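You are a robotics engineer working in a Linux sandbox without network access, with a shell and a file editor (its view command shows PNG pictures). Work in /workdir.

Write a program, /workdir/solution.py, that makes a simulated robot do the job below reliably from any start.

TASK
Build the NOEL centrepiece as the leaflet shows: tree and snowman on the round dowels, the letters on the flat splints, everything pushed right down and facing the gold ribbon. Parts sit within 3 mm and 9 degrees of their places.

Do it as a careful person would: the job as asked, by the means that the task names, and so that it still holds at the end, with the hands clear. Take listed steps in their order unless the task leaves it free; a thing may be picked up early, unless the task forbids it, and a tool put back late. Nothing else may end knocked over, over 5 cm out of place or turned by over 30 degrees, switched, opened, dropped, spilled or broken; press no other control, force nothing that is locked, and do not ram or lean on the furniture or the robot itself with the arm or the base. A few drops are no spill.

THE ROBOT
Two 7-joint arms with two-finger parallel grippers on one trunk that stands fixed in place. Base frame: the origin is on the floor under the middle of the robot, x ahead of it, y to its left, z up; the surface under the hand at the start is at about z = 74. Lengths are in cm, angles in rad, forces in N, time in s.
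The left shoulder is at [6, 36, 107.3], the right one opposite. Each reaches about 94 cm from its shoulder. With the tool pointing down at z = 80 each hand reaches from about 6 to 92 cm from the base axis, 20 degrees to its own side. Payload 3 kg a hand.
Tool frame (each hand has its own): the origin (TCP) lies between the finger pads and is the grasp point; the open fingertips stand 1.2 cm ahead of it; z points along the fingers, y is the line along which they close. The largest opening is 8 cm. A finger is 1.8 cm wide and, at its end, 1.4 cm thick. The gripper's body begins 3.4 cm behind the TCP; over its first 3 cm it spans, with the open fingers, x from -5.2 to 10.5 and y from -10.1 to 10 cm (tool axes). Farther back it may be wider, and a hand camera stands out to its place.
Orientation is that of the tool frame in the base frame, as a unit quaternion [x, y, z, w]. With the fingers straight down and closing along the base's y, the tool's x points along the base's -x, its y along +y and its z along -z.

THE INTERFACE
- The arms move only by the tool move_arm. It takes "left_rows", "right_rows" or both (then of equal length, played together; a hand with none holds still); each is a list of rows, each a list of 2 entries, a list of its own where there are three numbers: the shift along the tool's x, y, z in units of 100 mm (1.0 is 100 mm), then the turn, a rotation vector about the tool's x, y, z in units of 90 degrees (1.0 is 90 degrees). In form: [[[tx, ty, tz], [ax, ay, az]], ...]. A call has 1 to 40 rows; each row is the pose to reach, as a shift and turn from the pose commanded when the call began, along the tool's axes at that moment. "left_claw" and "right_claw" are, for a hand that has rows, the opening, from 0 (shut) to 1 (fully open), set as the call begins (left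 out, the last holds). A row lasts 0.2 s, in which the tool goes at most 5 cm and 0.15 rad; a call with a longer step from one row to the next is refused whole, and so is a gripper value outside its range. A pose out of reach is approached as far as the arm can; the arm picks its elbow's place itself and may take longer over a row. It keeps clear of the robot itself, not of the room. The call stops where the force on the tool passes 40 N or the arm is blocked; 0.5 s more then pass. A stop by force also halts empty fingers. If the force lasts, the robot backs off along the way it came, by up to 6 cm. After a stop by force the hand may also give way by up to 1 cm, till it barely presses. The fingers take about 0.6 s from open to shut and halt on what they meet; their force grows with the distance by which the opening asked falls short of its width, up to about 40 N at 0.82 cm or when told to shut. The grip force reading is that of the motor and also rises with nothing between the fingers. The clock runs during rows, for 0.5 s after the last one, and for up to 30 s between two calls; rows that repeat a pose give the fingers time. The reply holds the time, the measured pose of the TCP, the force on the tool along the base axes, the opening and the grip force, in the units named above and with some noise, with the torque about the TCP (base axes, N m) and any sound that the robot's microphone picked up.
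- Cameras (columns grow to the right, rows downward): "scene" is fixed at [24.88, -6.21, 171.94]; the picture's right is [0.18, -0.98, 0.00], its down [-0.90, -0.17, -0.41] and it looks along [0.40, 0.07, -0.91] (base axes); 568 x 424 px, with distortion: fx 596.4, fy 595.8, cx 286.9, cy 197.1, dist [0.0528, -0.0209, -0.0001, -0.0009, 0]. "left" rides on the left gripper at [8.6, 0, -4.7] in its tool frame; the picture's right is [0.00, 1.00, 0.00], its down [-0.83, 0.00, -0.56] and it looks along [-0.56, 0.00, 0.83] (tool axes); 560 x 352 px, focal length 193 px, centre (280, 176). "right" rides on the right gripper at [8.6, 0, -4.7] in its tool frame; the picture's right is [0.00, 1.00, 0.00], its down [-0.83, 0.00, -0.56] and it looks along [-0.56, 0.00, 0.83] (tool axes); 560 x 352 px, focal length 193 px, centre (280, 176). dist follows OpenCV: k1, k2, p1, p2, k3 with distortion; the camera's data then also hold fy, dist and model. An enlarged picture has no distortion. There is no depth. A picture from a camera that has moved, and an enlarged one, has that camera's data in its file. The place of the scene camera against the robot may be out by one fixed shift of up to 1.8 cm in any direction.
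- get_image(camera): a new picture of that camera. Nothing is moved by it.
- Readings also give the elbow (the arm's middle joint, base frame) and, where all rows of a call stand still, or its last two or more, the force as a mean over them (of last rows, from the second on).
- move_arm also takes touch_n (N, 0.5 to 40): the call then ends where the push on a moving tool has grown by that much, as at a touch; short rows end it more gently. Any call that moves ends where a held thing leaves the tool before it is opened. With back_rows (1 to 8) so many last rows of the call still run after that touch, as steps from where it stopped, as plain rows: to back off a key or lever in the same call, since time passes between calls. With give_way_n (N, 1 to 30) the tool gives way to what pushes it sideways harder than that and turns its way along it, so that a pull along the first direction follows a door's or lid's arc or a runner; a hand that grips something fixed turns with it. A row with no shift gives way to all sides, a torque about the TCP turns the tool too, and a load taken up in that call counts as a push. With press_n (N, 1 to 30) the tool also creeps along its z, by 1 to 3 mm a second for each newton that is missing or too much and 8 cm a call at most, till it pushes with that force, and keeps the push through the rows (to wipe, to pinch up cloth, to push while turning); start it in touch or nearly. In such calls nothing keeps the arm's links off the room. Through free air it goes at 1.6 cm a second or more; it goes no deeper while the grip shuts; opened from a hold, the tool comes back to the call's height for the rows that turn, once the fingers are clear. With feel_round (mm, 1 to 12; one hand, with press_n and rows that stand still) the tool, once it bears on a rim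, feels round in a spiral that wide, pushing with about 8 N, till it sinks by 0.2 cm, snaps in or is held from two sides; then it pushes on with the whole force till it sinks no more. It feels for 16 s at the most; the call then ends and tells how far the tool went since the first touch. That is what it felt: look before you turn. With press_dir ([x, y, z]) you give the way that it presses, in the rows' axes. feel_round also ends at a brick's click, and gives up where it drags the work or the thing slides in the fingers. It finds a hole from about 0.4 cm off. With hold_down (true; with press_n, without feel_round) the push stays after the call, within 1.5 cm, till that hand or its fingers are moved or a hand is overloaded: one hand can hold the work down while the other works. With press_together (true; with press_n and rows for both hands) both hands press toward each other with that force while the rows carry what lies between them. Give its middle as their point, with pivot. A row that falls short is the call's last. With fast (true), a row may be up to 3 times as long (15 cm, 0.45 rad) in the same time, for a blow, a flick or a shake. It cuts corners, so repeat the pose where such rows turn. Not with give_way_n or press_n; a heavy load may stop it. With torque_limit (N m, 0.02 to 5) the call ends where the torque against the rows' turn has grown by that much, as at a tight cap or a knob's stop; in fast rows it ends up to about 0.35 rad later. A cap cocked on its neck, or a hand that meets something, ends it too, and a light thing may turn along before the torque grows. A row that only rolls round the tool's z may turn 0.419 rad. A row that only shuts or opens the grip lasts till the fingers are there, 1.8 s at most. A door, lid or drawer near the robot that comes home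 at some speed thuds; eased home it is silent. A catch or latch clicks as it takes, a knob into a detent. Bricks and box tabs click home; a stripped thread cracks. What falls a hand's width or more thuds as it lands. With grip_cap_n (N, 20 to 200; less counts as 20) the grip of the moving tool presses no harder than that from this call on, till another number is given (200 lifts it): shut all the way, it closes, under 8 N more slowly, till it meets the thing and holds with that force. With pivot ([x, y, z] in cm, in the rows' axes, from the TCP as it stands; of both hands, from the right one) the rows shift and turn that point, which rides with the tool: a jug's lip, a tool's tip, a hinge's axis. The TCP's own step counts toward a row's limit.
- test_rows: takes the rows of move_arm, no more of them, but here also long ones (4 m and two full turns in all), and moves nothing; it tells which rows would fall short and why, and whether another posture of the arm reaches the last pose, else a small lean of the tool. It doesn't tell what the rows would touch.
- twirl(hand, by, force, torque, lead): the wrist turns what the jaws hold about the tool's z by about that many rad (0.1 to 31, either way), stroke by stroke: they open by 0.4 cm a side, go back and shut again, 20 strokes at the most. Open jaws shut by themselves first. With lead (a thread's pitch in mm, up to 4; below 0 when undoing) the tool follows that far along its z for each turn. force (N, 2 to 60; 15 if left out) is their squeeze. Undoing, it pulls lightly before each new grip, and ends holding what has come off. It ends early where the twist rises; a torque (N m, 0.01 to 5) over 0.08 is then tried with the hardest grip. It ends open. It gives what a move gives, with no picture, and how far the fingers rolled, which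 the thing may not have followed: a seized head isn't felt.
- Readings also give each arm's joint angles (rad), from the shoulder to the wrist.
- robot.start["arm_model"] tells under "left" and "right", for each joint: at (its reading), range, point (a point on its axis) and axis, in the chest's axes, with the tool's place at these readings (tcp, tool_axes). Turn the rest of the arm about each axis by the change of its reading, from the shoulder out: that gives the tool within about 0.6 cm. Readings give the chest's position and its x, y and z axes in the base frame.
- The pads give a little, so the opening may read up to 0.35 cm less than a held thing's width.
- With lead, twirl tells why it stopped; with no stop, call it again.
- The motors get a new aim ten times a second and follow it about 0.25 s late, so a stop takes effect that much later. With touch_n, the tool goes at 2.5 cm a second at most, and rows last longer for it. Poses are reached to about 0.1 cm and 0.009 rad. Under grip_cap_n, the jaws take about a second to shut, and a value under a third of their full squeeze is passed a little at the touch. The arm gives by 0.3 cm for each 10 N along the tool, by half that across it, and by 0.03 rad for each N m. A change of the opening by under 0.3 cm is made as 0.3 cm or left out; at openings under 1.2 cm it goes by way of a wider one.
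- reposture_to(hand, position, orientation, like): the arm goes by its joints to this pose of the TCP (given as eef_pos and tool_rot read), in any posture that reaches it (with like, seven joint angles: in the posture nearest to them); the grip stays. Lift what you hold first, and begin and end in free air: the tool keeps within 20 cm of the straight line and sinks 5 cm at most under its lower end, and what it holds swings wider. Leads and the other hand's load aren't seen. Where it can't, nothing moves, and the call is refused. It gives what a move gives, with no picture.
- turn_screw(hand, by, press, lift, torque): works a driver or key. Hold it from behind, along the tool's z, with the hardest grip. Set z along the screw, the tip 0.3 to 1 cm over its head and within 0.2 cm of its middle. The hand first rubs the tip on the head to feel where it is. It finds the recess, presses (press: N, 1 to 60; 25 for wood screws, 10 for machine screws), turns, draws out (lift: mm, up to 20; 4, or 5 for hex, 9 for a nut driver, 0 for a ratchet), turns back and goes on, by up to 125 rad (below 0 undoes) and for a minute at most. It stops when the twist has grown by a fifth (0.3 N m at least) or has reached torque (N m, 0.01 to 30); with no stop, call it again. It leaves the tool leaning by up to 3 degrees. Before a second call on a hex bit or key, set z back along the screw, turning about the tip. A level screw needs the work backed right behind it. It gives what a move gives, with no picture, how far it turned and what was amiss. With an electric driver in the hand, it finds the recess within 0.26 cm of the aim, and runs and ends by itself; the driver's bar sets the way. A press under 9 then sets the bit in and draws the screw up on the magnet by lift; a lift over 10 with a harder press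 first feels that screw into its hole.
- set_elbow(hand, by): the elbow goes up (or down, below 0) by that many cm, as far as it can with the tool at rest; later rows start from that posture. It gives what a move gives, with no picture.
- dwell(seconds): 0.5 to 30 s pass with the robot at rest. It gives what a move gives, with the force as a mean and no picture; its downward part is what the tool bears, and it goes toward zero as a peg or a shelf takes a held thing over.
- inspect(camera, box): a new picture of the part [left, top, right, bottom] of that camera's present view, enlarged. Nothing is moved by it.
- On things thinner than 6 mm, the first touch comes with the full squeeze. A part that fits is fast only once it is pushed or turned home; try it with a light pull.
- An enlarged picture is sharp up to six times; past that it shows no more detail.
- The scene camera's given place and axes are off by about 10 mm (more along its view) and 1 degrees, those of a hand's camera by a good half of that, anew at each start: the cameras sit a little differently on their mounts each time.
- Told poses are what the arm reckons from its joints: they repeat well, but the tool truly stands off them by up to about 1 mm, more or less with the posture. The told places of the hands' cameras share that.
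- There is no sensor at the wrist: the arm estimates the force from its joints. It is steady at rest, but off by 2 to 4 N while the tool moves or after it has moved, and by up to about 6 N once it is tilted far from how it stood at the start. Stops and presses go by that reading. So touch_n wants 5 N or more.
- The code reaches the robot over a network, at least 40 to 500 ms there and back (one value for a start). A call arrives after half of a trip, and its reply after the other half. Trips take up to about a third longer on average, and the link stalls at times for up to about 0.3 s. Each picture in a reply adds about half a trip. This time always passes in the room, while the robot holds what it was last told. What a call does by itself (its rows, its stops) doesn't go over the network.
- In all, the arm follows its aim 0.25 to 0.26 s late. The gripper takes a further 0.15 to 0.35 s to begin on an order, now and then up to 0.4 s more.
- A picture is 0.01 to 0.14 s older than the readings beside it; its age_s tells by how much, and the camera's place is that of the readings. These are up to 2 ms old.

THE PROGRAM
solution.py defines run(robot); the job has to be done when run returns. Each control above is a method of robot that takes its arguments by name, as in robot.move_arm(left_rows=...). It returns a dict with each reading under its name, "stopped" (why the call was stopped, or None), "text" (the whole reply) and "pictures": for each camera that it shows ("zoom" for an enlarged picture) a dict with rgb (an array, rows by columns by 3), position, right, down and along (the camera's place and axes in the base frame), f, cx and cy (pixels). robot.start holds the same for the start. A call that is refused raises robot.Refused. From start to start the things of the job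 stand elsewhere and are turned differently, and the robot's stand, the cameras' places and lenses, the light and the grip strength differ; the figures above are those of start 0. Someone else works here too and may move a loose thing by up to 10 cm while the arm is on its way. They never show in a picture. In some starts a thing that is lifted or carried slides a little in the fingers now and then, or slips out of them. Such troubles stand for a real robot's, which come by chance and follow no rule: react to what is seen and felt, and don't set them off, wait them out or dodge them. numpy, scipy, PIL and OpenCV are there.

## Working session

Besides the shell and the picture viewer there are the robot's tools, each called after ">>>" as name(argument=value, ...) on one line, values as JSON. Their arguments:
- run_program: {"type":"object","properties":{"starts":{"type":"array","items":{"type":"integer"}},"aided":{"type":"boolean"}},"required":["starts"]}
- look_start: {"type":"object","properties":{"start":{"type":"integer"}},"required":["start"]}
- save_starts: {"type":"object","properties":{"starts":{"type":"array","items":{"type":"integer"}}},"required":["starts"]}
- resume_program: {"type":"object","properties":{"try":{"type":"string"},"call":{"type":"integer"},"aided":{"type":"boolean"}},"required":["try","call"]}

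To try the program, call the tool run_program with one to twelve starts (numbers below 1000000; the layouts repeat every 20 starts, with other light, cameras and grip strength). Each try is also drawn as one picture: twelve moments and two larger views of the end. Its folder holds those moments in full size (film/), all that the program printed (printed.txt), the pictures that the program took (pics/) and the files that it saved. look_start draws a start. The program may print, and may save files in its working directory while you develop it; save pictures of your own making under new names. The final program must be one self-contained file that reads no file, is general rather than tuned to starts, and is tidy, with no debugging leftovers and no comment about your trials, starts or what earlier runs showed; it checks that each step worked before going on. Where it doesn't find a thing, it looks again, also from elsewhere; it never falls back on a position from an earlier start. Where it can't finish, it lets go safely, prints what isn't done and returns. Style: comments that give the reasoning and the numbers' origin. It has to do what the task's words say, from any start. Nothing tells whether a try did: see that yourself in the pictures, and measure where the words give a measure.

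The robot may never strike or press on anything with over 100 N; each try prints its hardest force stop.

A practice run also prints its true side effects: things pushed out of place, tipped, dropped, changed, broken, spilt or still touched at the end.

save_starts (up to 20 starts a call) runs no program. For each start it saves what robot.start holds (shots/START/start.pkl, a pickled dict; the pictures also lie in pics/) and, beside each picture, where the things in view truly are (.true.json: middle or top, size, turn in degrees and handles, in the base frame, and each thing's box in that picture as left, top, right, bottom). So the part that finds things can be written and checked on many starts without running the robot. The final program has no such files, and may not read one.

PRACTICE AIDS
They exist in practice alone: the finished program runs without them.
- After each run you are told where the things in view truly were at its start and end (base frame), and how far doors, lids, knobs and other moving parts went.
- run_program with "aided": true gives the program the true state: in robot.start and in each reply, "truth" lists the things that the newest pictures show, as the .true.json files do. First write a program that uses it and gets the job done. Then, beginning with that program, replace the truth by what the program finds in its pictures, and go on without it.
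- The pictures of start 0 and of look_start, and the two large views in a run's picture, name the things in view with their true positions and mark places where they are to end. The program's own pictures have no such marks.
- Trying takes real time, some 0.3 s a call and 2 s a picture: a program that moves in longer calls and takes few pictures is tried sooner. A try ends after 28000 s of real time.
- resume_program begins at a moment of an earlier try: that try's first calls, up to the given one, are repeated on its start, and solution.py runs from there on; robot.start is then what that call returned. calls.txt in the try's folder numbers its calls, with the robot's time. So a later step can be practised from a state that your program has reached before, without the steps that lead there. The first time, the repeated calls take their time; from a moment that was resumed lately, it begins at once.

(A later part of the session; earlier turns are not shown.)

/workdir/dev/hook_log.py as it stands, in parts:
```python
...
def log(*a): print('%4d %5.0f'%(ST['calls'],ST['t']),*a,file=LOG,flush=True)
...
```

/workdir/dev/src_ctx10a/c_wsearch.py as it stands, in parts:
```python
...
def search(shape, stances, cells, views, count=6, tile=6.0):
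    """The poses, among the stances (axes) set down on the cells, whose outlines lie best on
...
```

```bash
cd /workdir/dev; for s in 43 44 45 46 47 48; do echo "=== $s"; grep -v "   test" ../runs/046_start$s/log.txt | grep -B9 -E "MISHAP (in_hand|insert|pick)" | grep -B9 -m2 -E "MISHAP in_hand|left the tool" | cut -c1-190 | grep -v refit; done
```

```text
=== 43
1290  1777 == BUILD 17 the E
1291  1777 PICK the E right cost 1.17 w 2.0 open 3.4 at [0.  1.4 5.3] from [ 58.8 -31.8  77.9] yaw 67 to [57.1  1.5 77.5] yaw 90 lean [ 0. -0.] rise 0.00 q [ 0.35  0.43  0.36  1.91 -0.2   0.
1304  1797    close 1.75 True 1.68 1.9
1305  1797    hand w 1.68 N 1.9 rel [-0.01  0.03  0.1 ] [0.1 0.  0. ] [198] sc 0.98 seen 28 n 1 z 80.52 F [ 1.5 -1.1 -0.4]
1308  1802    hand w 1.79 N 4.1 rel [-0.02  0.03  0.18] [ 0.2 -0.   0.1] [199] sc 0.98 seen 28 n 1 z 83.43 F [-0.4 -0.2 -0.8]
1317  1811    sight [-0.04  0.06  0.04] [200] sc 0.83 seen 9 d [-0.02  0.14  0.08] r [ 0.  -0.2  0.5] n1
1322  1817    hand w 1.79 N 0.0   n 0 z 94.96 F [ 0.8 -0.6 -2.1]
1322  1817   MISHAP in_hand it is not in the hand
=== 44
 937  1308    untwist left [-0.12 -0.64 -0.29  2.26 -0.17  1.5  -0.34]
 938  1308 PICK the N right cost 1.99 w 2.0 open 3.4 at [0.  0.  5.3] from [ 49.1 -43.6  78. ] yaw -16 to [42.2  0.6 77.7] yaw 90 lean [-24.   0.] rise 0.00 q [-0.23 -0.61 -0.21  2.26 -0.12 
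 951  1326    close 1.75 True 1.68 2.5
 952  1326    hand w 1.68 N 2.5 rel [0.01 0.01 0.08] [-0.  -0.2  0. ] [137] sc 0.99 seen 17 n 1 z 80.57 F [1.4 0.8 0.1]
 955  1330    hand w 1.66 N 2.1 rel [-0.02  0.01  0.22] [ 0.1 -0.7  0. ] [138] sc 0.99 seen 17 n 1 z 83.48 F [ 2.1  2.2 -2.6]
 964  1342    sight [-0.1   0.02  0.06] [139] sc 0.77 seen 6 d [-0.07 -0.03  0.08] r [0.1 0.1 0.1] n1
 969  1349    hand w 1.73 N 0.1   n 0 z 97.16 F [ 1.9  2.6 -1.1]
 969  1349   MISHAP in_hand it is not in the hand
=== 45
1055  1434 == BUILD 14 the N
1058  1440 PICK the N right cost 1.52 w 2.0 open 3.4 at [0.  0.  5.3] from [ 44.8 -29.3  77.9] yaw 90 to [37.2 10.7 77.6] yaw 90 lean [-24.  -0.] rise 0.00 q [-0.64 -0.59  0.09  2.26  0.05  
1071  1460    close 1.75 True 1.64 2.4
1072  1460    hand w 1.64 N 2.4 rel [ 0.05 -0.02  0.08] [-0.1 -0.   0.1] [157] sc 0.99 seen 16 n 1 z 80.45 F [ 0.7  2.7 -0.9]
1075  1464    hand w 1.66 N 3.8 rel [ 0.03 -0.02  0.19] [-0.1 -0.3  0.1] [158] sc 0.96 seen 16 n 1 z 83.38 F [ 2.3  2.6 -3. ]
1084  1473    sight [ 0.05  0.02 -0.05] [159] sc 0.81 seen 6 d [-0.04 -0.05 -0.03] r [-0.  -0.   0.2] n1
1089  1480    hand w 1.77 N 0.0   n 0 z 97.16 F [ 0.5  2.2 -1.6]
1089  1480   MISHAP in_hand it is not in the hand
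--
1320  1824 == BUILD 16 the O
1321  1824 PICK the O right cost 1.15 w 2.0 open 3.4 at [ 0.  -0.8  5.3] from [ 36.3 -20.3  77.9] yaw 90 to [37.2  2.6 77.6] yaw 90 lean [ 0. -0.] rise 0.00 q [ 0.4  -0.22  0.3   2.82  0.12 
1334  1844    close 1.75 True 1.62 3.0
1335  1844    hand w 1.62 N 3.0 rel [ 0.03 -0.01 -0.03] [-0.  -0.  -0.3] [193] sc 0.98 seen 16 n 1 z 80.40 F [-0.9  1.4 -0.1]
1338  1848    hand w 1.61 N 2.0 rel [-0.03 -0.01  0.11] [-0.1  0.6 -0.5] [194] sc 0.98 seen 16 n 1 z 83.35 F [ 0.8  0.3 -1.3]
1347  1856    sight [ 0.    0.02 -0.01] [195] sc 0.88 seen 11 d [ 0.   -0.12 -0.04] r [-0.   0.2  0.1] n1
1352  1862    hand w 1.77 N 0.1   n 0 z 95.81 F [ 0.   0.5 -0.2]
1352  1862   MISHAP in_hand it is not in the hand
=== 46
1262  1455 PICK the E right cost 0.88 w 2.0 open 3.4 at [0.  0.  5.3] from [ 37.9 -39.   77.9] yaw 0 to [ 42.2 -13.4  77.6] yaw 90 lean [-12.   0.] rise 0.00 q [-0.2  -0.22  0.22  2.99  0.14
1275  1472    close 1.75 True 1.71 2.1
1276  1472    hand w 1.71 N 2.1 rel [-0.01  0.    0.08] [0.1 0.2 0.1] [199] sc 0.97 seen 27 n 1 z 80.50 F [-0.2 -1.   0.9]
1279  1475    hand w 1.69 N 2.0 rel [-0.01  0.    0.17] [0.1 0.1 0.2] [200] sc 0.99 seen 27 n 1 z 83.46 F [ 1.7 -1.3 -2.3]
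1288  1483    sight [ 0.01  0.03 -0.01] [201] sc 0.84 seen 8 d [ 0.05 -0.11 -0.03] r [0.1 0.1 0.5] n1
1291  1485    hand w 1.75 N 2.4 rel [-0.02  0.01  0.33] [-0.1 -0.4  0.1] [202] sc 0.96 seen 26 n 1 z 94.92 F [ 0.8 -1.2 -2. ]
1295  1493    hand w 1.76 N 0.1   n 0 z 85.87 F [-0.8 -0.8  1.2]
1295  1493   MISHAP in_hand it is not in the hand
=== 47
 211   234   MISHAP pick the fingers met something
 211   234   MISHAP pick the fingers met something
--
1106  1223 PICK the N right cost 1.45 w 2.0 open 3.4 at [0.  0.  5.3] from [ 47.8 -39.   77.9] yaw 135 to [37.2  5.6 77.6] yaw 90 lean [-24.   0.] rise 0.00 q [ 0.26  0.04 -0.28  2.68  0.02 
1119  1243    close 1.75 True 1.74 3.5
1120  1243    hand w 1.74 N 3.5 rel [-0.03  0.02  0.08] [ 0.1  0.2 -0.1] [161] sc 0.98 seen 16 n 1 z 80.47 F [-3.7 -0.6  1.7]
1123  1246    hand w 1.71 N 2.1 rel [-0.06  0.02  0.2 ] [ 0.1 -0.2 -0.1] [162] sc 0.97 seen 16 n 1 z 83.40 F [-2.3 -0.2 -1.4]
1128  1251    STOP row 2 (right hand): the held thing left the tool [] [34.31, 7.33, 90.43] [0.1, 0.6, 0.5]
1131  1254    sight MISHAP 
1131  1254   MISHAP sight stopped in row 2 (right hand): the held thing left the tool; the commanded pose is now the measured one
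=== 48
1234  1373 PICK the E right cost 1.06 w 2.0 open 3.4 at [0.  1.4 5.3] from [ 53.3 -28.5  77.9] yaw -1 to [47.2  1.5 77.6] yaw 90 lean [ 0. -0.] rise 0.00 q [ 0.85  0.22 -0.06  2.19  0.02  0.
1247  1388    close 1.75 True 1.76 2.4
1248  1388    hand w 1.76 N 2.4 rel [-0.01  0.    0.05] [ 0.   0.4 -0. ] [181] sc 0.99 seen 28 n 1 z 80.51 F [-0.9  0.5  0.6]
1249  1389    STOP row 2 (right hand): the held thing left the tool [] [54.73, -28.39, 81.08] [-0.1, 1.2, -0.4]
1252  1392    hand w 1.76 N 2.2 rel [-0.02  0.    0.1 ] [0.1 0.3 0. ] [182] sc 0.95 seen 28 n 1 z 83.44 F [-0.7  0.6  0.2]
1261  1400    sight [0.   0.11 0.05] [183] sc 0.87 seen 10 d [-0.15 -0.01  0.08] r [-0.1 -0.2  0.6] n1
1266  1404    hand w 1.68 N 0.0   n 0 z 94.94 F [-0.2  0.8  0.1]
1266  1404   MISHAP in_hand it is not in the hand
```

```bash
cd /workdir/dev; grep -n "ACROSS, 2.0" src_ctx7a/e_bench.py src_ctx8a/e_bench.py src_ctx9a/e_bench.py src_ctx6/e_bench.py | cut -c1-220; cat > stat_creep.py <<'E'
import sys,re,glob
pat=sys.argv[1]
for run in sys.argv[2:]:
  for f in sorted(glob.glob(f'/workdir/runs/{run}*/log.txt')):
    cur=None
    for l in open(f):
        if ' PICK ' in l or 'BUILD' in l or 'ADJUST' in l:
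            if cur: print(cur)
            cur=None
            m=re.search(r'PICK (.*?) (left|right) cost \S+ w (\S+) .* at (\[.*?\]) .*lean (\[.*?\])',l)
            if m and re.search(pat,m[1]): cur=f"{f.split('/')[-2][:3]}_{f.split('/')[-2][9:]} {m[1][4:]} w{m[3]} {re.sub(' +',' ',m[4])}"
        elif cur:
            t=int(l.split()[1])
            m=re.search(r'close (\S+)',l)
            if m: cur+=f' C{m[1]}'; t0=t
            m=re.search(r'hand w (\S+) N (\S+) rel \[(.*?)\]',l)
            if m: cur+=f" {t-t0}s:{float(m[3].split()[2]):.2f}"
            if 'sink' in l: cur+=' '+l.split()[4]; print(cur); cur=None
            elif 'not in the hand' in l or 'MISHAP' in l: cur+=f' {t-t0}s LOST'; print(cur); cur=None
E
python3 stat_creep.py 'the [NOEL]$' 046
```

```text
src_ctx7a/e_bench.py:100:    holds = [grip for u in tops for z in (5.3, 5.8) for grip in grips((0, -u, z), ACROSS, 2.0, 0.25, 0.2 * abs(u) + z - 5.3)]
src_ctx7a/e_bench.py:102:    spares = [grip for _, y, z in inside if z < 3 for grip in any_way((0, y, z), ACROSS, 2.0, 0.25)]
src_ctx7a/e_bench.py:131:                any_way(EZ * 0.7, np.add.outer(ALONG, (0, 0.1, -0.1)).ravel(), 2.24, short=0.35) + any_way(EZ * 0.2, ACROSS, 2.0, cost=0.3),
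src_ctx8a/e_bench.py:100:    holds = [grip for u in tops for z in (5.3, 5.8) for grip in grips((0, -u, z), ACROSS, 2.0, 0.25, 0.2 * abs(u) + z - 5.3)]
src_ctx8a/e_bench.py:102:    spares = [grip for _, y, z in inside if z < 3 for grip in any_way((0, y, z), ACROSS, 2.0, 0.25)]
src_ctx8a/e_bench.py:131:                any_way(EZ * 0.7, np.add.outer(ALONG, (0, 0.1, -0.1)).ravel(), 2.24, short=0.35) + any_way(EZ * 0.2, ACROSS, 2.0, cost=0.3),
src_ctx9a/e_bench.py:101:    holds = [grip for u in tops for z in (5.3, 5.8) for grip in grips((0, -u, z), ACROSS, 2.0, 0.25, 0.2 * abs(u) + z - 5.3)]
src_ctx9a/e_bench.py:103:    spares = [grip for _, y, z in inside if z < 3 for grip in any_way((0, y, z), ACROSS, 2.0, 0.25)]
src_ctx9a/e_bench.py:132:                any_way(EZ * 0.7, np.add.outer(ALONG, (0, 0.1, -0.1)).ravel(), 2.24, short=0.35) + any_way(EZ * 0.2, ACROSS, 2.0, cost=0.3),
src_ctx6/e_bench.py:71:    holds = [grip for u in tops for z in (5.3, 5.8) for grip in grips((0, -u, z), ACROSS, 2.0, 0.25, 0.2 * abs(u) + z - 5.3)]
046_41 N w2.0 [0. 0. 5.3] C1.75 0s:0.04 3s:0.12 11s:0.31 14s:0.34 19s:0.37 True
046_41 L w1.6 [0. 1.4 5.2] C1.45 0s:-0.18 C1.45 0s:-0.00 4s:0.01 13s:0.07 15s:0.07 20s:0.07 True
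046_41 O w2.0 [0. 0.8 5.3] C1.75 0s:-0.01 3s:0.03 11s:0.11 16s:0.11 21s:0.11 True
046_41 E w2.0 [0. 0. 5.3] C1.75 0s:0.10 3s:0.16 13s:0.30 16s:0.31 20s:0.31 True
046_42 N w2.0 [0. 0. 5.3] C1.75 0s:-0.01 4s:0.06 9s:0.10
046_42 N w2.0 [0. 0. 5.3] C1.75 0s:0.08 3s:0.12 8s:0.21
046_42 N w2.0 [0. 0. 5.3] C1.75 0s:-0.01 4s:0.07 13s:0.38 19s:0.43 24s:0.43 True
046_42 L w1.6 [0. 1.4 5.2] C1.45 0s:-0.06 4s:-0.05 13s:0.08 15s:0.09 20s:0.07 True
046_42 O w2.0 [0. 0.8 5.3] C1.75 0s:0.13 3s:0.19 14s:0.40 20s:0.26 27s:0.11 False
046_42 E w2.0 [0. 0. 5.3] C1.75 0s:0.05 3s:0.08 10s:0.18 15s:0.24 20s:0.41 False
046_43 N w2.0 [0. 0. 5.3] C1.75 0s:0.03 4s:0.11 11s:0.33
046_43 N w2.0 [0. 0. 5.3] C1.75 0s:0.08 4s:0.10 11s:0.18
046_43 N w2.0 [0. 0. 5.3] C1.75 0s:0.03 5s:-0.26 17s:-0.05 21s:-0.05 27s:0.85 False
046_43 L w1.6 [0. 1.4 5.2] C1.45 0s:0.01 4s:0.01 18s:0.07 21s:0.07 26s:0.09 True
046_43 O w2.0 [0. 0.8 5.3] C1.75 0s:-0.03 5s:0.02 17s:0.21 23s:0.22 29s:-0.13 True
046_43 E w2.0 [0. 1.4 5.3] C1.75 0s:0.10 5s:0.18 20s LOST
046_43 E w2.0 [0. 1.4 5.3] C1.75 0s:0.06 4s:0.14 16s:0.36 23s:0.50 31s:0.24 True
046_44 N w2.0 [0. 0. 5.3] C1.75 0s:0.08 4s:0.22 23s LOST
046_44 N w2.0 [0. 0.7 1.8] 207s LOST
046_44 N w2.0 [0. 0.7 1.8] 247s LOST
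046_44 N w2.0 [0. 0.7 1.8] 288s LOST
046_44 N w2.0 [0. 0.7 1.8] 328s LOST
046_44 N w2.0 [0. 0.7 1.8] 368s LOST
046_44 N w2.0 [0. 0.7 1.8] 408s LOST
046_44 N w2.0 [0. 0.7 1.8] 449s LOST
046_44 N w2.0 [0. 0.7 1.8] 489s LOST
046_44 N w2.0 [0. 0.7 1.8] 529s LOST
046_44 N w2.0 [0. 0.7 1.8] 569s LOST
046_44 N w2.0 [0. 0.7 1.8] 609s LOST
046_44 N w2.0 [0. 0.7 1.8] 650s LOST
046_45 N w2.0 [0. 0. 5.3] C1.75 0s:0.08 4s:0.19 20s LOST
046_45 N w2.0 [ 0. -4. 1.6] C1.75 0s:0.07 4s:0.21 13s:0.33 19s:0.34 C1.44 19s:0.19 29s:0.37
046_45 N w2.0 [0. 0. 5.3] C1.75 0s:0.01 4s:0.16 17s:0.48 23s:0.52 29s:0.52 True
046_45 L w1.6 [0. 1.4 5.2] C1.45 0s:0.02 4s:0.03 15s:0.10 17s:0.10 23s:0.00 True
046_45 O w2.0 [ 0. -0.8 5.3] C1.75 0s:-0.03 4s:0.11 18s LOST
046_45 O w2.0 [0. 0.8 5.3] C1.75 0s:-0.05 4s:0.02 14s:0.37 17s:0.42 23s:0.39 True
046_45 E w2.0 [0. 0. 5.3] C1.75 0s:0.05 5s:0.09 16s:0.22 21s:0.34 31s:0.51 True
046_46 N w2.0 [0. 0. 5.3] C1.75 0s:0.05 3s:0.15 18s:0.47 23s:0.49 28s:0.49 True
046_46 L w1.6 [0. 1.4 5.2] C1.45 0s:-0.06 4s:-0.06 14s:-0.01 16s:-0.01 21s:-0.01 True
046_46 O w2.0 [0. 0.8 5.3] C1.75 0s:-0.04 4s:0.01 12s:0.19 17s:0.67 22s:0.65 True
046_46 E w2.0 [0. 0. 5.3] C1.75 0s:0.00 3s:0.05 10s:0.15
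046_46 E w2.0 [0. 0. 5.3] C1.75 0s:0.08 3s:0.17 13s:0.33 21s LOST
046_47 N w2.0 [0. 0. 5.3] C1.75 0s:0.10 4s:0.23 8s:0.44
046_47 N w2.0 [0. 0. 5.3] C1.75 0s:0.08 3s:0.20 11s LOST
046_47 N w5.1 [ 0.7 -1.8 1.3] C4.25 0s:0.17 C4.38 0s:0.12 3s:0.13 6s:0.14 16s:0.12 C1.75 23s:0.40 33s:0.59
046_47 N w2.0 [0. 0. 5.3] C1.75 0s:-0.23 4s:-0.15 14s:0.32 16s:0.25 21s:0.45 False
046_47 L w1.6 [0. 1.4 5.2] C1.45 0s:0.06 4s:0.07 15s:0.16 17s:0.14 22s:0.12 True
046_47 O w2.0 [ 0. -0.8 5.3] C1.75 0s:0.07 3s:0.17 10s:0.20 15s:0.26 21s:-0.30 False
046_47 E w2.0 [0. 0. 5.3] C1.75 0s:0.07 3s:0.12 13s:0.26 17s:0.30 22s:0.01 True
046_48 N w2.0 [0. 0. 5.3] C1.75 0s:0.06 3s:0.18 14s:0.40 19s:0.42 24s:0.42 True
046_48 L w1.6 [0. 1.4 5.2] C1.45 0s:0.02 3s:0.01 14s:0.10 16s:0.10 20s:0.08 True
046_48 O w2.0 [ 0. -0.8 5.3] C1.75 0s:0.02 4s:0.19 12s:0.20 17s:0.21 22s:0.13 True
046_48 E w2.0 [0. 1.4 5.3] C1.75 0s:0.05 4s:0.10 16s LOST
046_48 E w2.0 [ 0. -1.5 0.4] C1.75 0s:0.00 3s:0.11 6s:0.28 13s:0.45 19s:0.51 24s:0.66 C1.48 17s:0.49 23s:0.78
046_48 E w2.0 [0. 1.4 5.3] C1.75 0s:0.06 4s:0.15 11s:0.34 16s:0.43 20s:0.44 True
```

```bash
cd /workdir/dev; python3 stat_creep.py 'the [NOE]$' 039 040 041 042 043 | cut -c1-150 | head -70
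```

```text
039_31 N w2.0 [ 0. -3.6 5.3] C1.75 0s:0.15 3s:0.14 8s:0.17
039_31 N w2.0 [0. 0. 5.3] C1.75 0s:0.04 4s:0.13 15s:0.39 21s:0.45 24s:0.47 True
039_31 O w2.0 [0. 0.8 5.3] C1.75 0s:0.07 4s:0.17 14s:0.30 19s:0.33 23s:0.46 True
039_31 E w2.0 [0. 0. 5.3] C1.75 0s:0.05 4s:0.07 11s:0.20 16s:0.25 20s:-0.26 False
039_31 E w2.0 [0. 0. 5.3] C1.75 0s:-0.01 3s:0.04 11s:0.20 16s:0.24 20s:0.11 True
039_34 N w2.0 [0. 0. 5.3] C1.75 0s:0.04 C1.78 0s:0.06 C1.78 0s:0.07 C1.78 0s:0.04 3s:0.14 14s:0.41 20s:0.44 24s:0.44 True
039_34 O w2.0 [0. 0.8 5.8] C1.75 0s:-0.00 C1.78 0s:0.00 C1.78 0s:0.00 C1.78 0s:0.00 C1.78 0s:-0.00 4s:0.01 12s:0.04 17s:0.16 21s:-0.00 True
039_34 E w2.0 [0. 0. 5.3] C1.75 0s:-0.01 3s:0.10 8s:0.16
039_34 E w2.0 [0. 1.4 5.3] C1.75 0s:0.08 C1.78 0s:0.09 3s:0.13 13s:0.30 18s:0.12 22s:0.28 True
039_35 N w2.0 [0. 0. 5.3] C1.75 0s:-0.01 C1.78 0s:0.00 C1.78 0s:0.02 C1.78 0s:0.03 C1.78 0s:0.05 5s:0.12 19s:0.38 26s:0.39 31s:0.39 True
039_37 N w2.0 [0. 0. 5.3] C1.75 0s:-0.00 3s:0.05 8s:0.12
039_37 N w2.0 [0. 0. 5.3] C1.75 0s:0.02 4s:0.09 14s:0.39 21s:0.59 25s:1.21 True
039_38 N w2.0 [0. 0. 5.3] C1.75 0s:0.08 C1.78 0s:0.14 C1.78 0s:0.12 3s:0.25 14s:0.44 20s:0.45 23s:0.45 True
039_38 O w2.0 [0. 0. 5.3] C1.75 0s:0.05 C1.78 0s:0.05 3s:0.14 14s:0.32 19s:0.31 23s:-0.00 True
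039_38 E w2.0 [0. 1.4 5.3] C1.75 0s:0.08 C1.78 0s:0.09 4s:0.18 15s LOST
039_39 O w2.0 [0. 0. 5.3] C1.75 0s:-0.00 C1.75 0s:0.01 4s:0.07 11s:0.23 20s LOST
039_40 N w2.0 [0. 0. 5.3] C1.75 0s:0.06 4s:0.26 10s LOST
039_40 N w2.0 [0. 0. 5.3] C1.75 0s:-0.08 4s:0.04 10s LOST
039_40 N w2.0 [0. 0. 5.3] C1.75 0s:0.06 3s:0.21 10s LOST
039_40 N w5.1 [-0.3 -1.8 1.5] C4.25 0s:0.04 3s:0.05 3s:0.05 12s:0.04 C1.75 21s:0.35 31s:0.61 33s:0.64 38s:0.64 False
039_40 N w2.0 [ 0. -4. 1.6] C1.75 0s:0.11 C1.78 0s:0.11 C1.78 0s:0.14 C1.78 0s:0.23 5s:0.24 5s:0.24 18s LOST
043_36 O w2.0 [ 0. -0.8 5.3] C1.75 0s:0.02 5s:0.14 10s:0.13
```

```bash
cd /workdir/dev; cat src/b_yparts.py | cut -c1-200; python3 stat_creep.py 'tier|body|head|hat|star' 046_start41 046_start44 046_start45 | cut -c1-150
```

```text
# ---------------------------------------------------------------- the kit
# Sizes are as measured in close pictures of the kit. A part's frame lies in the middle of its foot, on
# its hole or slot, z up; in its place its axes are the plinth's, so its front faces -x.


def bar(left, right, low, high):
    return [(left, low), (right, low), (right, high), (left, high)]


def letter_shape(outlines):
    return Shape([("red", prism(outline, 2.0)) for outline in outlines], [("dark", EZ * 0.05, -EZ, 0.18)])


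def letter_o():
    corner = [(1.15 + 1.4 * np.cos(a), 1.7 + 1.4 * np.sin(a)) for a in np.radians((0, 30, 60, 90))]
    quarters = list(itertools.product((-1, 1), repeat=2))
    sides = [[(s * u, 3.1 + t * v) for u, v in [*corner, (1.05, 3.1)] for t in (-1, 1)] for s in (-1, 1)]
    ends = [bar(-1.15, 1.15, 0, 1.5), bar(-1.15, 1.15, 4.7, 6.2)]
    fillets = [[(s * u, 3.1 + t * v) for u, v in ((1.05, 1.6), (0.6, 1.6), (1.05, 1.15))] for s, t in quarters]
    return letter_shape(sides + ends + fillets)


def tier_shape(radius, top):
    return Shape([("green", lathe([(radius, 0), (radius, 0.72), (top, 1.93)]))],
                 [("dark", EZ * 1.83, EZ, 0.32), ("dark", EZ * 0.1, -EZ, 0.32)])


def star_shape():
    tips = [((1.9, 0.85)[k % 2] * np.sin(k * np.pi / 5), 2.6 + (1.9, 0.85)[k % 2] * np.cos(k * np.pi / 5))
            for k in range(10)]
    points = [prism([(0, 2.6), tips[k - 1], tips[k], tips[k + 1]], 1.0) for k in range(0, 10, 2)]
    foot = [lathe([(1.0, 0), (1.0, 0.18), (0.7, 0.35)], 24), lathe([(0.55, 0.2), (0.55, 1.5), (0.3, 2.0)], 24)]
    return Shape([("gold", piece) for piece in points + foot])


def ball_shape(radius, height, beads, extras=()):
    """A ball with its middle at a height, cut flat at both ends and bored through; beads are
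    (paint, bearing, elevation, radius)."""
    angles = np.linspace(-1, 1, 11) * np.arcsin(height / radius)
    marks = [("dark", EZ * (height + s * (height - 0.04)), s * EZ, 0.38) for s in (1, -1)]
    for paint, bearing, elevation, size in beads:
        out = turn(EZ * bearing) @ (-np.cos(elevation), 0, np.sin(elevation))
        marks.append((paint, EZ * height + out * (radius + 0.03), out, size))
    return Shape([("white", lathe([(radius * np.cos(a), height + radius * np.sin(a)) for a in angles], 24)), *extras],
                 marks)


DOWEL = Shape([("wood", lathe([(0.135, 0), (0.3, 0.35), (0.3, 10.55), (0.135, 10.9)], 16))])
SPLINT = Shape([("wood", np.vstack([box((-0.15, -0.4, 0.25), (0.15, 0.4, 2.95)),
                                    box((-0.063, -0.24, 0), (0.063, 0.24, 3.2))]))], spacing=0.1)
TIERS = [tier_shape(*radii) for radii in ((2.8, 1.7), (2.3, 1.2), (1.8, 0.7), (1.3, 0.6))]
STAR = star_shape()
BODY = ball_shape(2.5, 2.25, [("red", 0, elevation, 0.2) for elevation in (0.45, 0.09, -0.25)])
HEAD = ball_shape(1.95, 1.75, [("black", bearing, 0.29, 0.17) for bearing in (-0.38, 0.38)],
                  [("orange", lathe([(0.27, 1.8), (0.05, 2.92)], 12) @ turn(EY * -np.pi / 2).T + EZ * 1.75)])
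HAT = Shape([("black", lathe([(1.7, 0), (1.7, 0.24)])), ("red", lathe([(1.11, 0.24), (1.11, 0.73)])),
             ("black", lathe([(1.11, 0.73), (1.11, 2.1)]))], bands=[("red", 1.11, 0.25, 0.73)])
# The N's slot is under its left leg, the others' in their middles.
LETTER_N = letter_shape([bar(-0.75, 0.75, 0, 6.2), bar(2.85, 4.35, 0, 6.2),
                         [(-0.75, 6.2), (0.75, 6.2), (4.35, 0), (2.85, 0)]])
LETTER_O = letter_o()
LETTER_E = letter_shape([bar(-2.25, -0.65, 0, 6.2), bar(-0.65, 2.25, 0, 1.5), bar(-0.65, 1.75, 2.4, 3.8),
                         bar(-0.65, 2.25, 4.7, 6.2)])
LETTER_L = letter_shape([bar(-2.2, -0.6, 0, 6.2), bar(-0.6, 2.2, 0, 1.5)])

DOWEL_RACK = Shape([("wood", box((-1.3, -3.3, 0), (1.3, 3.3, 2.4)))])
SPLINT_RACK = Shape([("wood", box((-1.3, -5.2, 0), (1.3, 5.2, 1.4)))])
# The leaflet leans back on its props; its frame lies under the middle of its lower edge.
LEAFLET = Shape([("cream", np.array([(x, y, z) for x, z in ((0, 0.4), (15.3, 26.9), (19.3, 0), (0.7, 0))
                                     for y in (-21, 21)]))], spacing=0.8)
046_41 largest tier w5.6 [0. 0. 1.2] C4.80 0s:0.04 C4.92 0s:0.07 4s:0.07 10s:0.08 12s:0.07 17s:0.07 True
046_41 large tier w4.6 [0. 0. 1.4] C3.80 0s:0.03 C3.92 0s:0.03 C4.04 0s:0.05 3s:0.06 8s:0.05
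046_41 large tier w4.6 [0. 0. 1.2] C3.80 0s:-0.02 3s:-0.02 11s:-0.01 13s:-0.01 17s:-0.07 True
046_41 small tier w3.6 [0. 0. 1.2] C2.95 0s:-0.02 C3.05 0s:0.04 C3.15 0s:0.06 C3.24 0s:-0.02 3s:-0.02 11s:-0.00 13s:-0.01 18s:-0.00 True
046_41 smallest tier w2.6 [0. 0. 1.2] C0.00 0s:-0.06 3s:-0.07 10s:-0.06 12s:-0.06 17s:-0.06 True
046_41 star w1.0 [0. 0. 3.7] C0.00 0s:0.07 3s:0.07 10s:0.07 13s:0.07 17s:0.06 True
046_41 body w5.0 [-0. -0. 2.2] C4.00 0s:0.05 C4.15 0s:0.06 3s:0.04 10s:0.03 12s:0.03 16s:-0.08 True
046_41 head w3.9 [-0. -0. 1.8] C2.90 0s:0.09 C3.05 0s:0.10 4s:0.11 13s:0.11 15s:0.12 20s:0.10 True
046_41 hat w2.2 [0. 0. 1.4] C0.00 0s:0.59 3s:0.60 10s:0.61 12s:0.60 17s:0.60 True
046_44 largest tier w5.6 [0. 0. 1.2] C4.80 0s:0.02 C4.92 0s:0.05 4s:0.06 15s:0.07 18s:0.07 24s:0.06 True
046_44 large tier w4.6 [0. 0. 1.2] 55s LOST
046_44 large tier w4.6 [0. 0. 1.2] C3.80 0s:0.04 4s:0.04 19s:0.04 21s:0.04 28s:-0.23 True
046_44 small tier w3.6 [0. 0. 1.2] C2.95 0s:-0.25 4s:-0.28 18s:-0.27 20s:-0.27 26s:-0.41 True
046_44 smallest tier w2.6 [0. 0. 1.2] C0.00 0s:0.05 4s:0.06 14s:0.07 17s:0.07 23s:0.06 True
046_44 star w1.0 [0. 0. 3.7] C0.00 0s:0.03 4s:0.03 15s:0.03 18s:0.03 23s:0.03 True
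046_44 body w5.0 [-0. -0. 2.2] C4.00 0s:-0.01 5s:-0.01 16s:-0.03 20s:-0.04 26s:-0.19 True
046_44 head w3.9 [-0. -0. 1.8] C2.90 0s:0.06 5s:0.20 17s:0.46 19s:0.45 25s:0.31 True
046_44 hat w2.2 [0. 0. 1.4] C0.00 0s:0.12 4s:0.12 16s:0.11 19s:0.12 24s:0.10 True
046_45 largest tier w5.6 [0. 0. 1.2] C4.80 0s:-0.06 C4.92 0s:0.04 4s:0.05 14s:0.06 17s:0.06 23s:0.04 True
046_45 large tier w4.6 [0. 0. 1.4] C3.80 0s:-0.10 C3.92 0s:-0.06 4s:-0.06 17s:0.14 19s:0.13 25s:0.06 True
046_45 small tier w3.6 [0. 0. 1.4] C2.95 0s:-0.17 C3.05 0s:-0.24 4s:-0.24 17s:-0.21 20s:-0.23 26s:-0.36 True
046_45 smallest tier w2.6 [0. 0. 1.2] 62s LOST
046_45 smallest tier w2.6 [0. 0. 1.2] C0.00 0s:0.01 4s:0.02 14s:0.09 17s:0.08 22s:0.08 True
046_45 star w1.0 [0. 0. 3.2] C0.00 0s:-0.06 4s:0.17 15s:0.21 17s:0.20 23s:0.18 True
046_45 body w5.0 [-0. -0. 2.2] C4.00 0s:0.07 4s:0.07 16s:0.07 19s:0.07 24s:0.01 True
046_45 head w3.9 [-0. -0. 1.8] C2.90 0s:0.06 C3.05 0s:0.07 C3.20 0s:0.07 C3.35 0s:0.08 C3.50 0s:0.09 4s:0.11 17s:1.01 22s:1.03 28s:1.02 True
046_45 hat w2.2 [0. 0. 1.7] C0.00 0s:0.24 4s:0.23 16s:0.23 18s:0.23 24s:0.23 True
```

```bash
cd /workdir/dev; grep -v "   test" ../runs/046_start42/log.txt | awk '/BUILD 7 /,/BUILD 9 /' | grep -v refit | cut -c1-200; cat hook_exp.py | head -60
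```

```text
 539   597 == BUILD 7 the body
 542   604    untwist left [-0.12 -0.63 -0.29  2.26 -0.17  1.5  -0.34]
 554   620   study the body (array([ 57.5, -28. ,  77.2]), 'up', array([ 0., -0.,  1.]), 'yaw -76') [77] sc 0.86 seen 90 d [ 0.05 -0.1   0.12] r [ 0.3  0.1 -0.4] n1
 557   631    untwist right [-0.12 -0.63 -0.28  2.26 -0.17  1.5  -0.34]
 558   631 PICK the body right cost 1.18 w 5.0 open 6.4 at [-0.  -0.   2.2] from [ 57.5 -28.   77.2] yaw -76 to [ 48.3 -17.2  77.7] yaw -0 lean [ -0. -12.] rise 3.12 q [-0.12 -0.63 -0.28  2.26 -0.17  
 572   648    close 4.00 True 4.0 2.1
 573   648    hand w 4.0 N 2.1 rel [ 0.04  0.03 -0.  ] [ 0.1 -0.9 -0.2] [80] sc 0.71 seen 21 n 76 z 77.43 F [-0.9 -0.4  0.9]
 574   650    STOP row 1 (right hand): the held thing left the tool [] [57.55, -28.12, 77.51] [-1.5, -0.3, 0.4]
 577   653    hand w 4.0 N 1.7 rel [0.01 0.03 0.01] [ 0.1 -1.2 -0.1] [81] sc 0.83 seen 21 n 1 z 80.54 F [-2.  -1.1 -0.5]
 586   661    sight [-0.12 -0.22  0.03] [82] sc 0.95 seen 16 d [-0.12  0.03  0.11] r [-0.1 -0.1  0.4] n1
 589   663    hand w 4.09 N 3.3 rel [0.22 0.01 0.09] [ 0.2 -1.9 -0.1] [83] sc 0.73 seen 23 n 1 z 92.99 F [-1.1 -0.6 -0.6]
 591   665    hand w 4.07 N 3.1 rel [0.09 0.02 0.31] [ 0.  -0.7 -0.3] [84] sc 0.76 seen 22 n 1 z 90.34 F [-1.3 -1.1 -1.3]
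 595   670    hand w 4.07 N 3.5 rel [0.06 0.02 0.32] [ 0.1 -0.9 -0.2] [85] sc 0.76 seen 21 n 3 z 88.91 F [-0.9 -0.6  1.6]
 595   670    sink 0.55 True foot [ 0.06 -0.01  0.11]
 599   679    let go w 4.66 0.0 F [-0.9 -0.8  0.6] foot [ 0.04 -0.08  2.83]
 624   706   examine the body (array([0.08, 0.01, 0.07]), 'yaw -91.5 tilt 1.0') [86] sc 0.83 seen 140
 627   706 ADJUST the body right cost 4.79 w 5.0 open 6.4 at [-0.  -0.   2.2] from [ 48.4 -17.2  80. ] yaw -77 to [ 48.3 -17.2  77.7] yaw 15 lean [-15.  56.] rise 0.00
 634   717    STOP row 4 (right hand): the held thing left the tool [] [48.53, -17.47, 80.1] [-0.6, -0.8, 2.1]
 639   723    close 4.65 True 4.6 0.6
 640   729    let go w 4.62 1.5 F [-1.3 -1.4  1.6] foot [-2.24 -0.76  1.24]
 665   759   examine the body (array([-0.02, -0.08,  0.07]), 'yaw 15.0 tilt 0.5') [88] sc 0.80 seen 153
 666   759 ADJUST the body right cost 3.95 w 5.0 open 6.4 at [-0.  -0.   2.2] from [ 48.3 -17.3  80. ] yaw -15 to [ 48.3 -17.2  77.7] yaw -30 lean [24. 42.] rise 0.00
 673   771    STOP row 4 (right hand): the held thing left the tool [] [48.59, -17.3, 80.06] [-1.2, -1.8, 0.9]
 678   776    close 4.65 True 4.64 0.6
 679   778    let go w 4.69 2.0 F [-1.4 -2.   1.4] foot [-1.84  1.02  0.78]
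 704   808   examine the body (array([ 0.02, -0.08,  0.07]), 'yaw 1.8 tilt 0.8') [90] sc 0.80 seen 150
 704   808 == BUILD 8 the head
 716   828   study the head (array([ 44.5, -39.7,  76.7]), 'up', array([0., 0., 1.]), 'yaw 78') [91] sc 0.84 seen 81 d [-0.   -0.1   0.08] r [ 0.3  0.  -0.1] n1
 717   828 PICK the N right cost 0.76 w 2.0 open 3.4 at [0.  0.  5.3] from [ 52.5 -44.   77.9] yaw 139 to [ 56.6 -45.3  74.9] yaw 45 lean [ 0. -0.] rise 0.00 q [ 0.09  0.   -0.12  2.79 -0.    0.35  1.
 730   851    close 1.75 True 1.8 2.3
 731   851    hand w 1.8 N 2.3 rel [-0.15  0.04 -0.01] [0.1 0.1 0.2] [94] sc 0.98 seen 19 n 1 z 80.48 F [-1.9 -1.4 -0.2]
 734   855    hand w 1.78 N 2.0 rel [-0.15  0.04  0.06] [ 0.1  0.4 -0. ] [95] sc 0.98 seen 22 n 1 z 83.47 F [-1.  -1.5 -1.4]
 739   860    hand w 1.94 N 5.9 rel [-0.15  0.02  0.1 ] [ 0.2  0.9 -0.1] [96] sc 0.98 seen 18 n 1 z 81.94 F [-1.2 -1.   0.5]
 741   863    let go w 1.91 7.8 F [-1.6 -1.   2.7] foot [-0.   -0.    0.09]
 757   884   study the head (array([ 44.5, -39.7,  76.7]), 'up', array([0., 0., 1.]), 'yaw 78') [97] sc 0.85 seen 82 d [-0.   -0.01  0.  ] r [0.4 0.1 0. ] n1
 758   884 PICK the head right cost 0.81 w 3.9 open 5.3 at [-0.  -0.   1.8] from [ 44.5 -39.7  76.7] yaw 78 to [ 48.3 -17.2  82.2] yaw -0 lean [ 0. -0.] rise 0.00 q [-0.13  0.    0.09  2.79 -0.01  0.3
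 766   898    STOP row 4 (right hand): the held thing left the tool [] [44.68, -39.27, 76.95] [-1.2, -1.1, 0.6]
 771   903    close 2.90 True 2.9 6.3
 772   903    hand w 2.9 N 6.3 rel [0.01 0.03 0.05] [ 0.  -0.2  0.1] [100] sc 0.87 seen 19 n 1 z 77.00 F [-1.3 -0.8  0.2]
 775   907    hand w 2.77 N 2.8 rel [0.01 0.03 0.17] [-0.  -0.3 -0.2] [101] sc 0.93 seen 20 n 1 z 80.02 F [-1.1 -1.7  0.4]
 784   914    sight [ 0.08 -0.01  0.06] [102] sc 0.96 seen 21 d [0.11 0.06 0.03] r [-1.5  0.9  0.3] n1
 787   916    hand w 2.77 N 2.1 rel [-0.01  0.03  0.2 ] [ 0.4 -0.  -0.8] [103] sc 0.80 seen 20 n 1 z 92.53 F [-1.9 -1.8 -1.3]
 789   918    hand w 2.77 N 2.3 rel [0.02 0.02 0.17] [ 0.2 -0.4 -0.6] [104] sc 0.80 seen 20 n 1 z 89.96 F [-1.5 -1.1  0.2]
 793   922    hand w 2.79 N 3.2 rel [-0.03  0.02  0.06] [0.1 0.2 0. ] [105] sc 0.83 seen 19 n 3 z 88.26 F [-1.4 -1.1  0.1]
 793   922    sink 0.55 True foot [0.06 0.03 0.18]
 797   931    let go w 3.63 2.1 F [-0.5 -1.4  0.6] foot [ 0.08 -0.    0.07]
 822   958   examine the head (array([0.02, 0.03, 0.09]), 'yaw -0.4 tilt 0.4') [106] sc 0.87 seen 68
 822   958 == BUILD 9 the hat
# ---- dev hook: the L by its sides, over and over
def build(self):
    b=self.bench; splint,part=b.parts[13],b.parts[15]
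    n=int(os.getcwd().split('start')[-1]); sq=(0.15,0.22)[n%2]; print('squash',sq)
    flat=[g for g in part.grips if g.width==2]; side=[g._replace(shut=1.6-sq) for g in part.grips if g.width<2]
    def do(p):
        p.steps=0
        while not p.done and p.steps<6:
            p.steps+=1
            try: self.find_missing(); self.step(p)
            except Mishap as e: print(p.name,e); self.recover()
        return p.done
    for k in range(6):
        if not do(splint): break
        part.grips=side; part.aims=0
        if not do(part): break
        print('seated',k,'steps',part.steps,'aims',part.aims)
        if k==5: break
        part.done=False; home=part.origin
        P=Planner(b,self.arms,part); plan=self.feasible(P.plans(P.grasps(part.pose,flat),[home]))
        try: self.pick(plan); self.set_down(plan)
        except Mishap as e: print('back',e); self.recover()
    return False
Job.build=build
```

```bash
cd /workdir/dev; sed -i 's|if m: cur+=f" {t-t0}s:{float(m\[3\].split()\[2\]):.2f}"|if m: cur+=f" {t-t0}s:{float(m[3].split()[2]):.2f}"+(f"({m[1]},{m[2]})" if WN else "")|; s|^pat=|import os; WN=os.environ.get("WN")\npat=|' stat_creep.py; WN=1 python3 stat_creep.py 'the L$' 046 | cut -c1-200;  WN=1 python3 stat_creep.py 'the [NOE]$' 046_start41 046_start42 046_start43 046_start46 046_start48| cut -c1-200
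```

```text
046_41 L w1.6 [0. 1.4 5.2] C1.45 0s:-0.18(1.47,0.7) C1.45 0s:-0.00(1.45,0.7) 4s:0.01(1.5,1.6) 13s:0.07(1.5,1.2) 15s:0.07(1.5,2.1) 20s:0.07(1.52,1.6) True
046_42 L w1.6 [0. 1.4 5.2] C1.45 0s:-0.06(1.5,1.7) 4s:-0.05(1.5,2.3) 13s:0.08(1.47,1.1) 15s:0.09(1.5,1.7) 20s:0.07(1.5,1.6) True
046_43 L w1.6 [0. 1.4 5.2] C1.45 0s:0.01(1.48,1.6) 4s:0.01(1.48,2.1) 18s:0.07(1.48,1.3) 21s:0.07(1.48,1.9) 26s:0.09(1.48,1.8) True
046_45 L w1.6 [0. 1.4 5.2] C1.45 0s:0.02(1.47,1.8) 4s:0.03(1.47,1.3) 15s:0.10(1.46,1.2) 17s:0.10(1.48,2.2) 23s:0.00(1.48,2.0) True
046_46 L w1.6 [0. 1.4 5.2] C1.45 0s:-0.06(1.55,1.0) 4s:-0.06(1.53,1.5) 14s:-0.01(1.53,1.5) 16s:-0.01(1.53,1.2) 21s:-0.01(1.55,1.6) True
046_47 L w1.6 [0. 1.4 5.2] C1.45 0s:0.06(1.51,1.8) 4s:0.07(1.51,1.9) 15s:0.16(1.51,1.3) 17s:0.14(1.51,1.3) 22s:0.12(1.51,1.6) True
046_48 L w1.6 [0. 1.4 5.2] C1.45 0s:0.02(1.48,1.9) 3s:0.01(1.48,2.0) 14s:0.10(1.48,1.6) 16s:0.10(1.48,1.7) 20s:0.08(1.52,1.9) True
046_41 N w2.0 [0. 0. 5.3] C1.75 0s:0.04(1.87,2.7) 3s:0.12(1.8,1.3) 11s:0.31(1.8,1.5) 14s:0.34(1.83,1.9) 19s:0.37(1.87,3.4) True
046_41 O w2.0 [0. 0.8 5.3] C1.75 0s:-0.01(1.8,2.0) 3s:0.03(1.78,1.6) 11s:0.11(1.98,6.9) 16s:0.11(1.98,6.9) 21s:0.11(1.98,6.9) True
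046_41 E w2.0 [0. 0. 5.3] C1.75 0s:0.10(1.85,2.4) 3s:0.16(1.8,1.0) 13s:0.30(1.8,1.0) 16s:0.31(1.83,1.2) 20s:0.31(1.85,1.5) True
046_42 N w2.0 [0. 0. 5.3] C1.75 0s:-0.01(1.8,2.3) 4s:0.06(1.78,2.0) 9s:0.10(1.94,5.9)
046_42 N w2.0 [0. 0. 5.3] C1.75 0s:0.08(1.76,2.2) 3s:0.12(1.89,5.9) 8s:0.21(1.91,6.7)
046_42 N w2.0 [0. 0. 5.3] C1.75 0s:-0.01(1.83,3.3) 4s:0.07(1.8,2.9) 13s:0.38(1.98,8.6) 19s:0.43(1.94,8.5) 24s:0.43(1.98,9.5) True
046_42 O w2.0 [0. 0.8 5.3] C1.75 0s:0.13(1.69,2.0) 3s:0.19(1.89,7.9) 14s:0.40(1.96,8.5) 20s:0.26(1.74,2.5) 27s:0.11(1.78,3.8) False
046_42 E w2.0 [0. 0. 5.3] C1.75 0s:0.05(1.74,2.1) 3s:0.08(1.72,1.4) 10s:0.18(1.72,1.9) 15s:0.24(1.72,1.5) 20s:0.41(1.78,4.1) False
046_43 N w2.0 [0. 0. 5.3] C1.75 0s:0.03(1.76,2.1) 4s:0.11(1.72,2.5) 11s:0.33(1.91,5.9)
046_43 N w2.0 [0. 0. 5.3] C1.75 0s:0.08(1.76,3.0) 4s:0.10(1.76,1.9) 11s:0.18(1.95,6.4)
046_43 N w2.0 [0. 0. 5.3] C1.75 0s:0.03(1.83,3.0) 5s:-0.26(1.83,2.3) 17s:-0.05(1.99,8.8) 21s:-0.05(1.99,8.4) 27s:0.85(1.76,3.0) False
046_43 O w2.0 [0. 0.8 5.3] C1.75 0s:-0.03(1.76,2.1) 5s:0.02(1.79,3.2) 17s:0.21(1.99,7.9) 23s:0.22(1.99,8.0) 29s:-0.13(1.99,7.8) True
046_43 E w2.0 [0. 1.4 5.3] C1.75 0s:0.10(1.68,1.9) 5s:0.18(1.79,4.1) 20s LOST
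046_43 E w2.0 [0. 1.4 5.3] C1.75 0s:0.06(1.76,2.1) 4s:0.14(1.76,2.6) 16s:0.36(1.87,5.9) 23s:0.50(1.76,2.2) 31s:0.24(1.76,2.5) True
046_46 N w2.0 [0. 0. 5.3] C1.75 0s:0.05(1.84,2.0) 3s:0.15(1.84,2.1) 18s:0.47(1.96,5.2) 23s:0.49(2.0,5.6) 28s:0.49(2.0,5.2) True
046_46 O w2.0 [0. 0.8 5.3] C1.75 0s:-0.04(1.85,2.5) 4s:0.01(1.84,1.8) 12s:0.19(1.93,3.7) 17s:0.67(2.0,4.8) 22s:0.65(2.0,5.3) True
046_46 E w2.0 [0. 0. 5.3] C1.75 0s:0.00(1.8,1.6) 3s:0.05(1.82,2.2) 10s:0.15(1.8,1.5)
046_46 E w2.0 [0. 0. 5.3] C1.75 0s:0.08(1.71,2.1) 3s:0.17(1.69,2.0) 13s:0.33(1.75,2.4) 21s LOST
046_48 N w2.0 [0. 0. 5.3] C1.75 0s:0.06(1.83,3.2) 3s:0.18(1.79,2.3) 14s:0.40(1.99,7.0) 19s:0.42(1.99,6.6) 24s:0.42(1.99,6.4) True
046_48 O w2.0 [ 0. -0.8 5.3] C1.75 0s:0.02(1.79,3.0) 4s:0.19(1.79,2.4) 12s:0.20(1.99,7.1) 17s:0.21(1.99,7.2) 22s:0.13(1.99,7.5) True
046_48 E w2.0 [0. 1.4 5.3] C1.75 0s:0.05(1.76,2.4) 4s:0.10(1.76,2.2) 16s LOST
046_48 E w2.0 [ 0. -1.5 0.4] C1.75 0s:0.00(1.79,1.9) 3s:0.11(1.83,2.7) 6s:0.28(1.83,2.8) 13s:0.45(1.83,2.4) 19s:0.51(1.83,2.5) 24s:0.66(1.79,2.0) C1.48 17s:0.49(1.64,4.0) 23s:0.78(1.56,2.3)
046_48 E w2.0 [0. 1.4 5.3] C1.75 0s:0.06(1.83,2.4) 4s:0.15(1.79,2.1) 11s:0.34(1.83,3.2) 16s:0.43(1.91,4.3) 20s:0.44(1.91,5.9) True
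```

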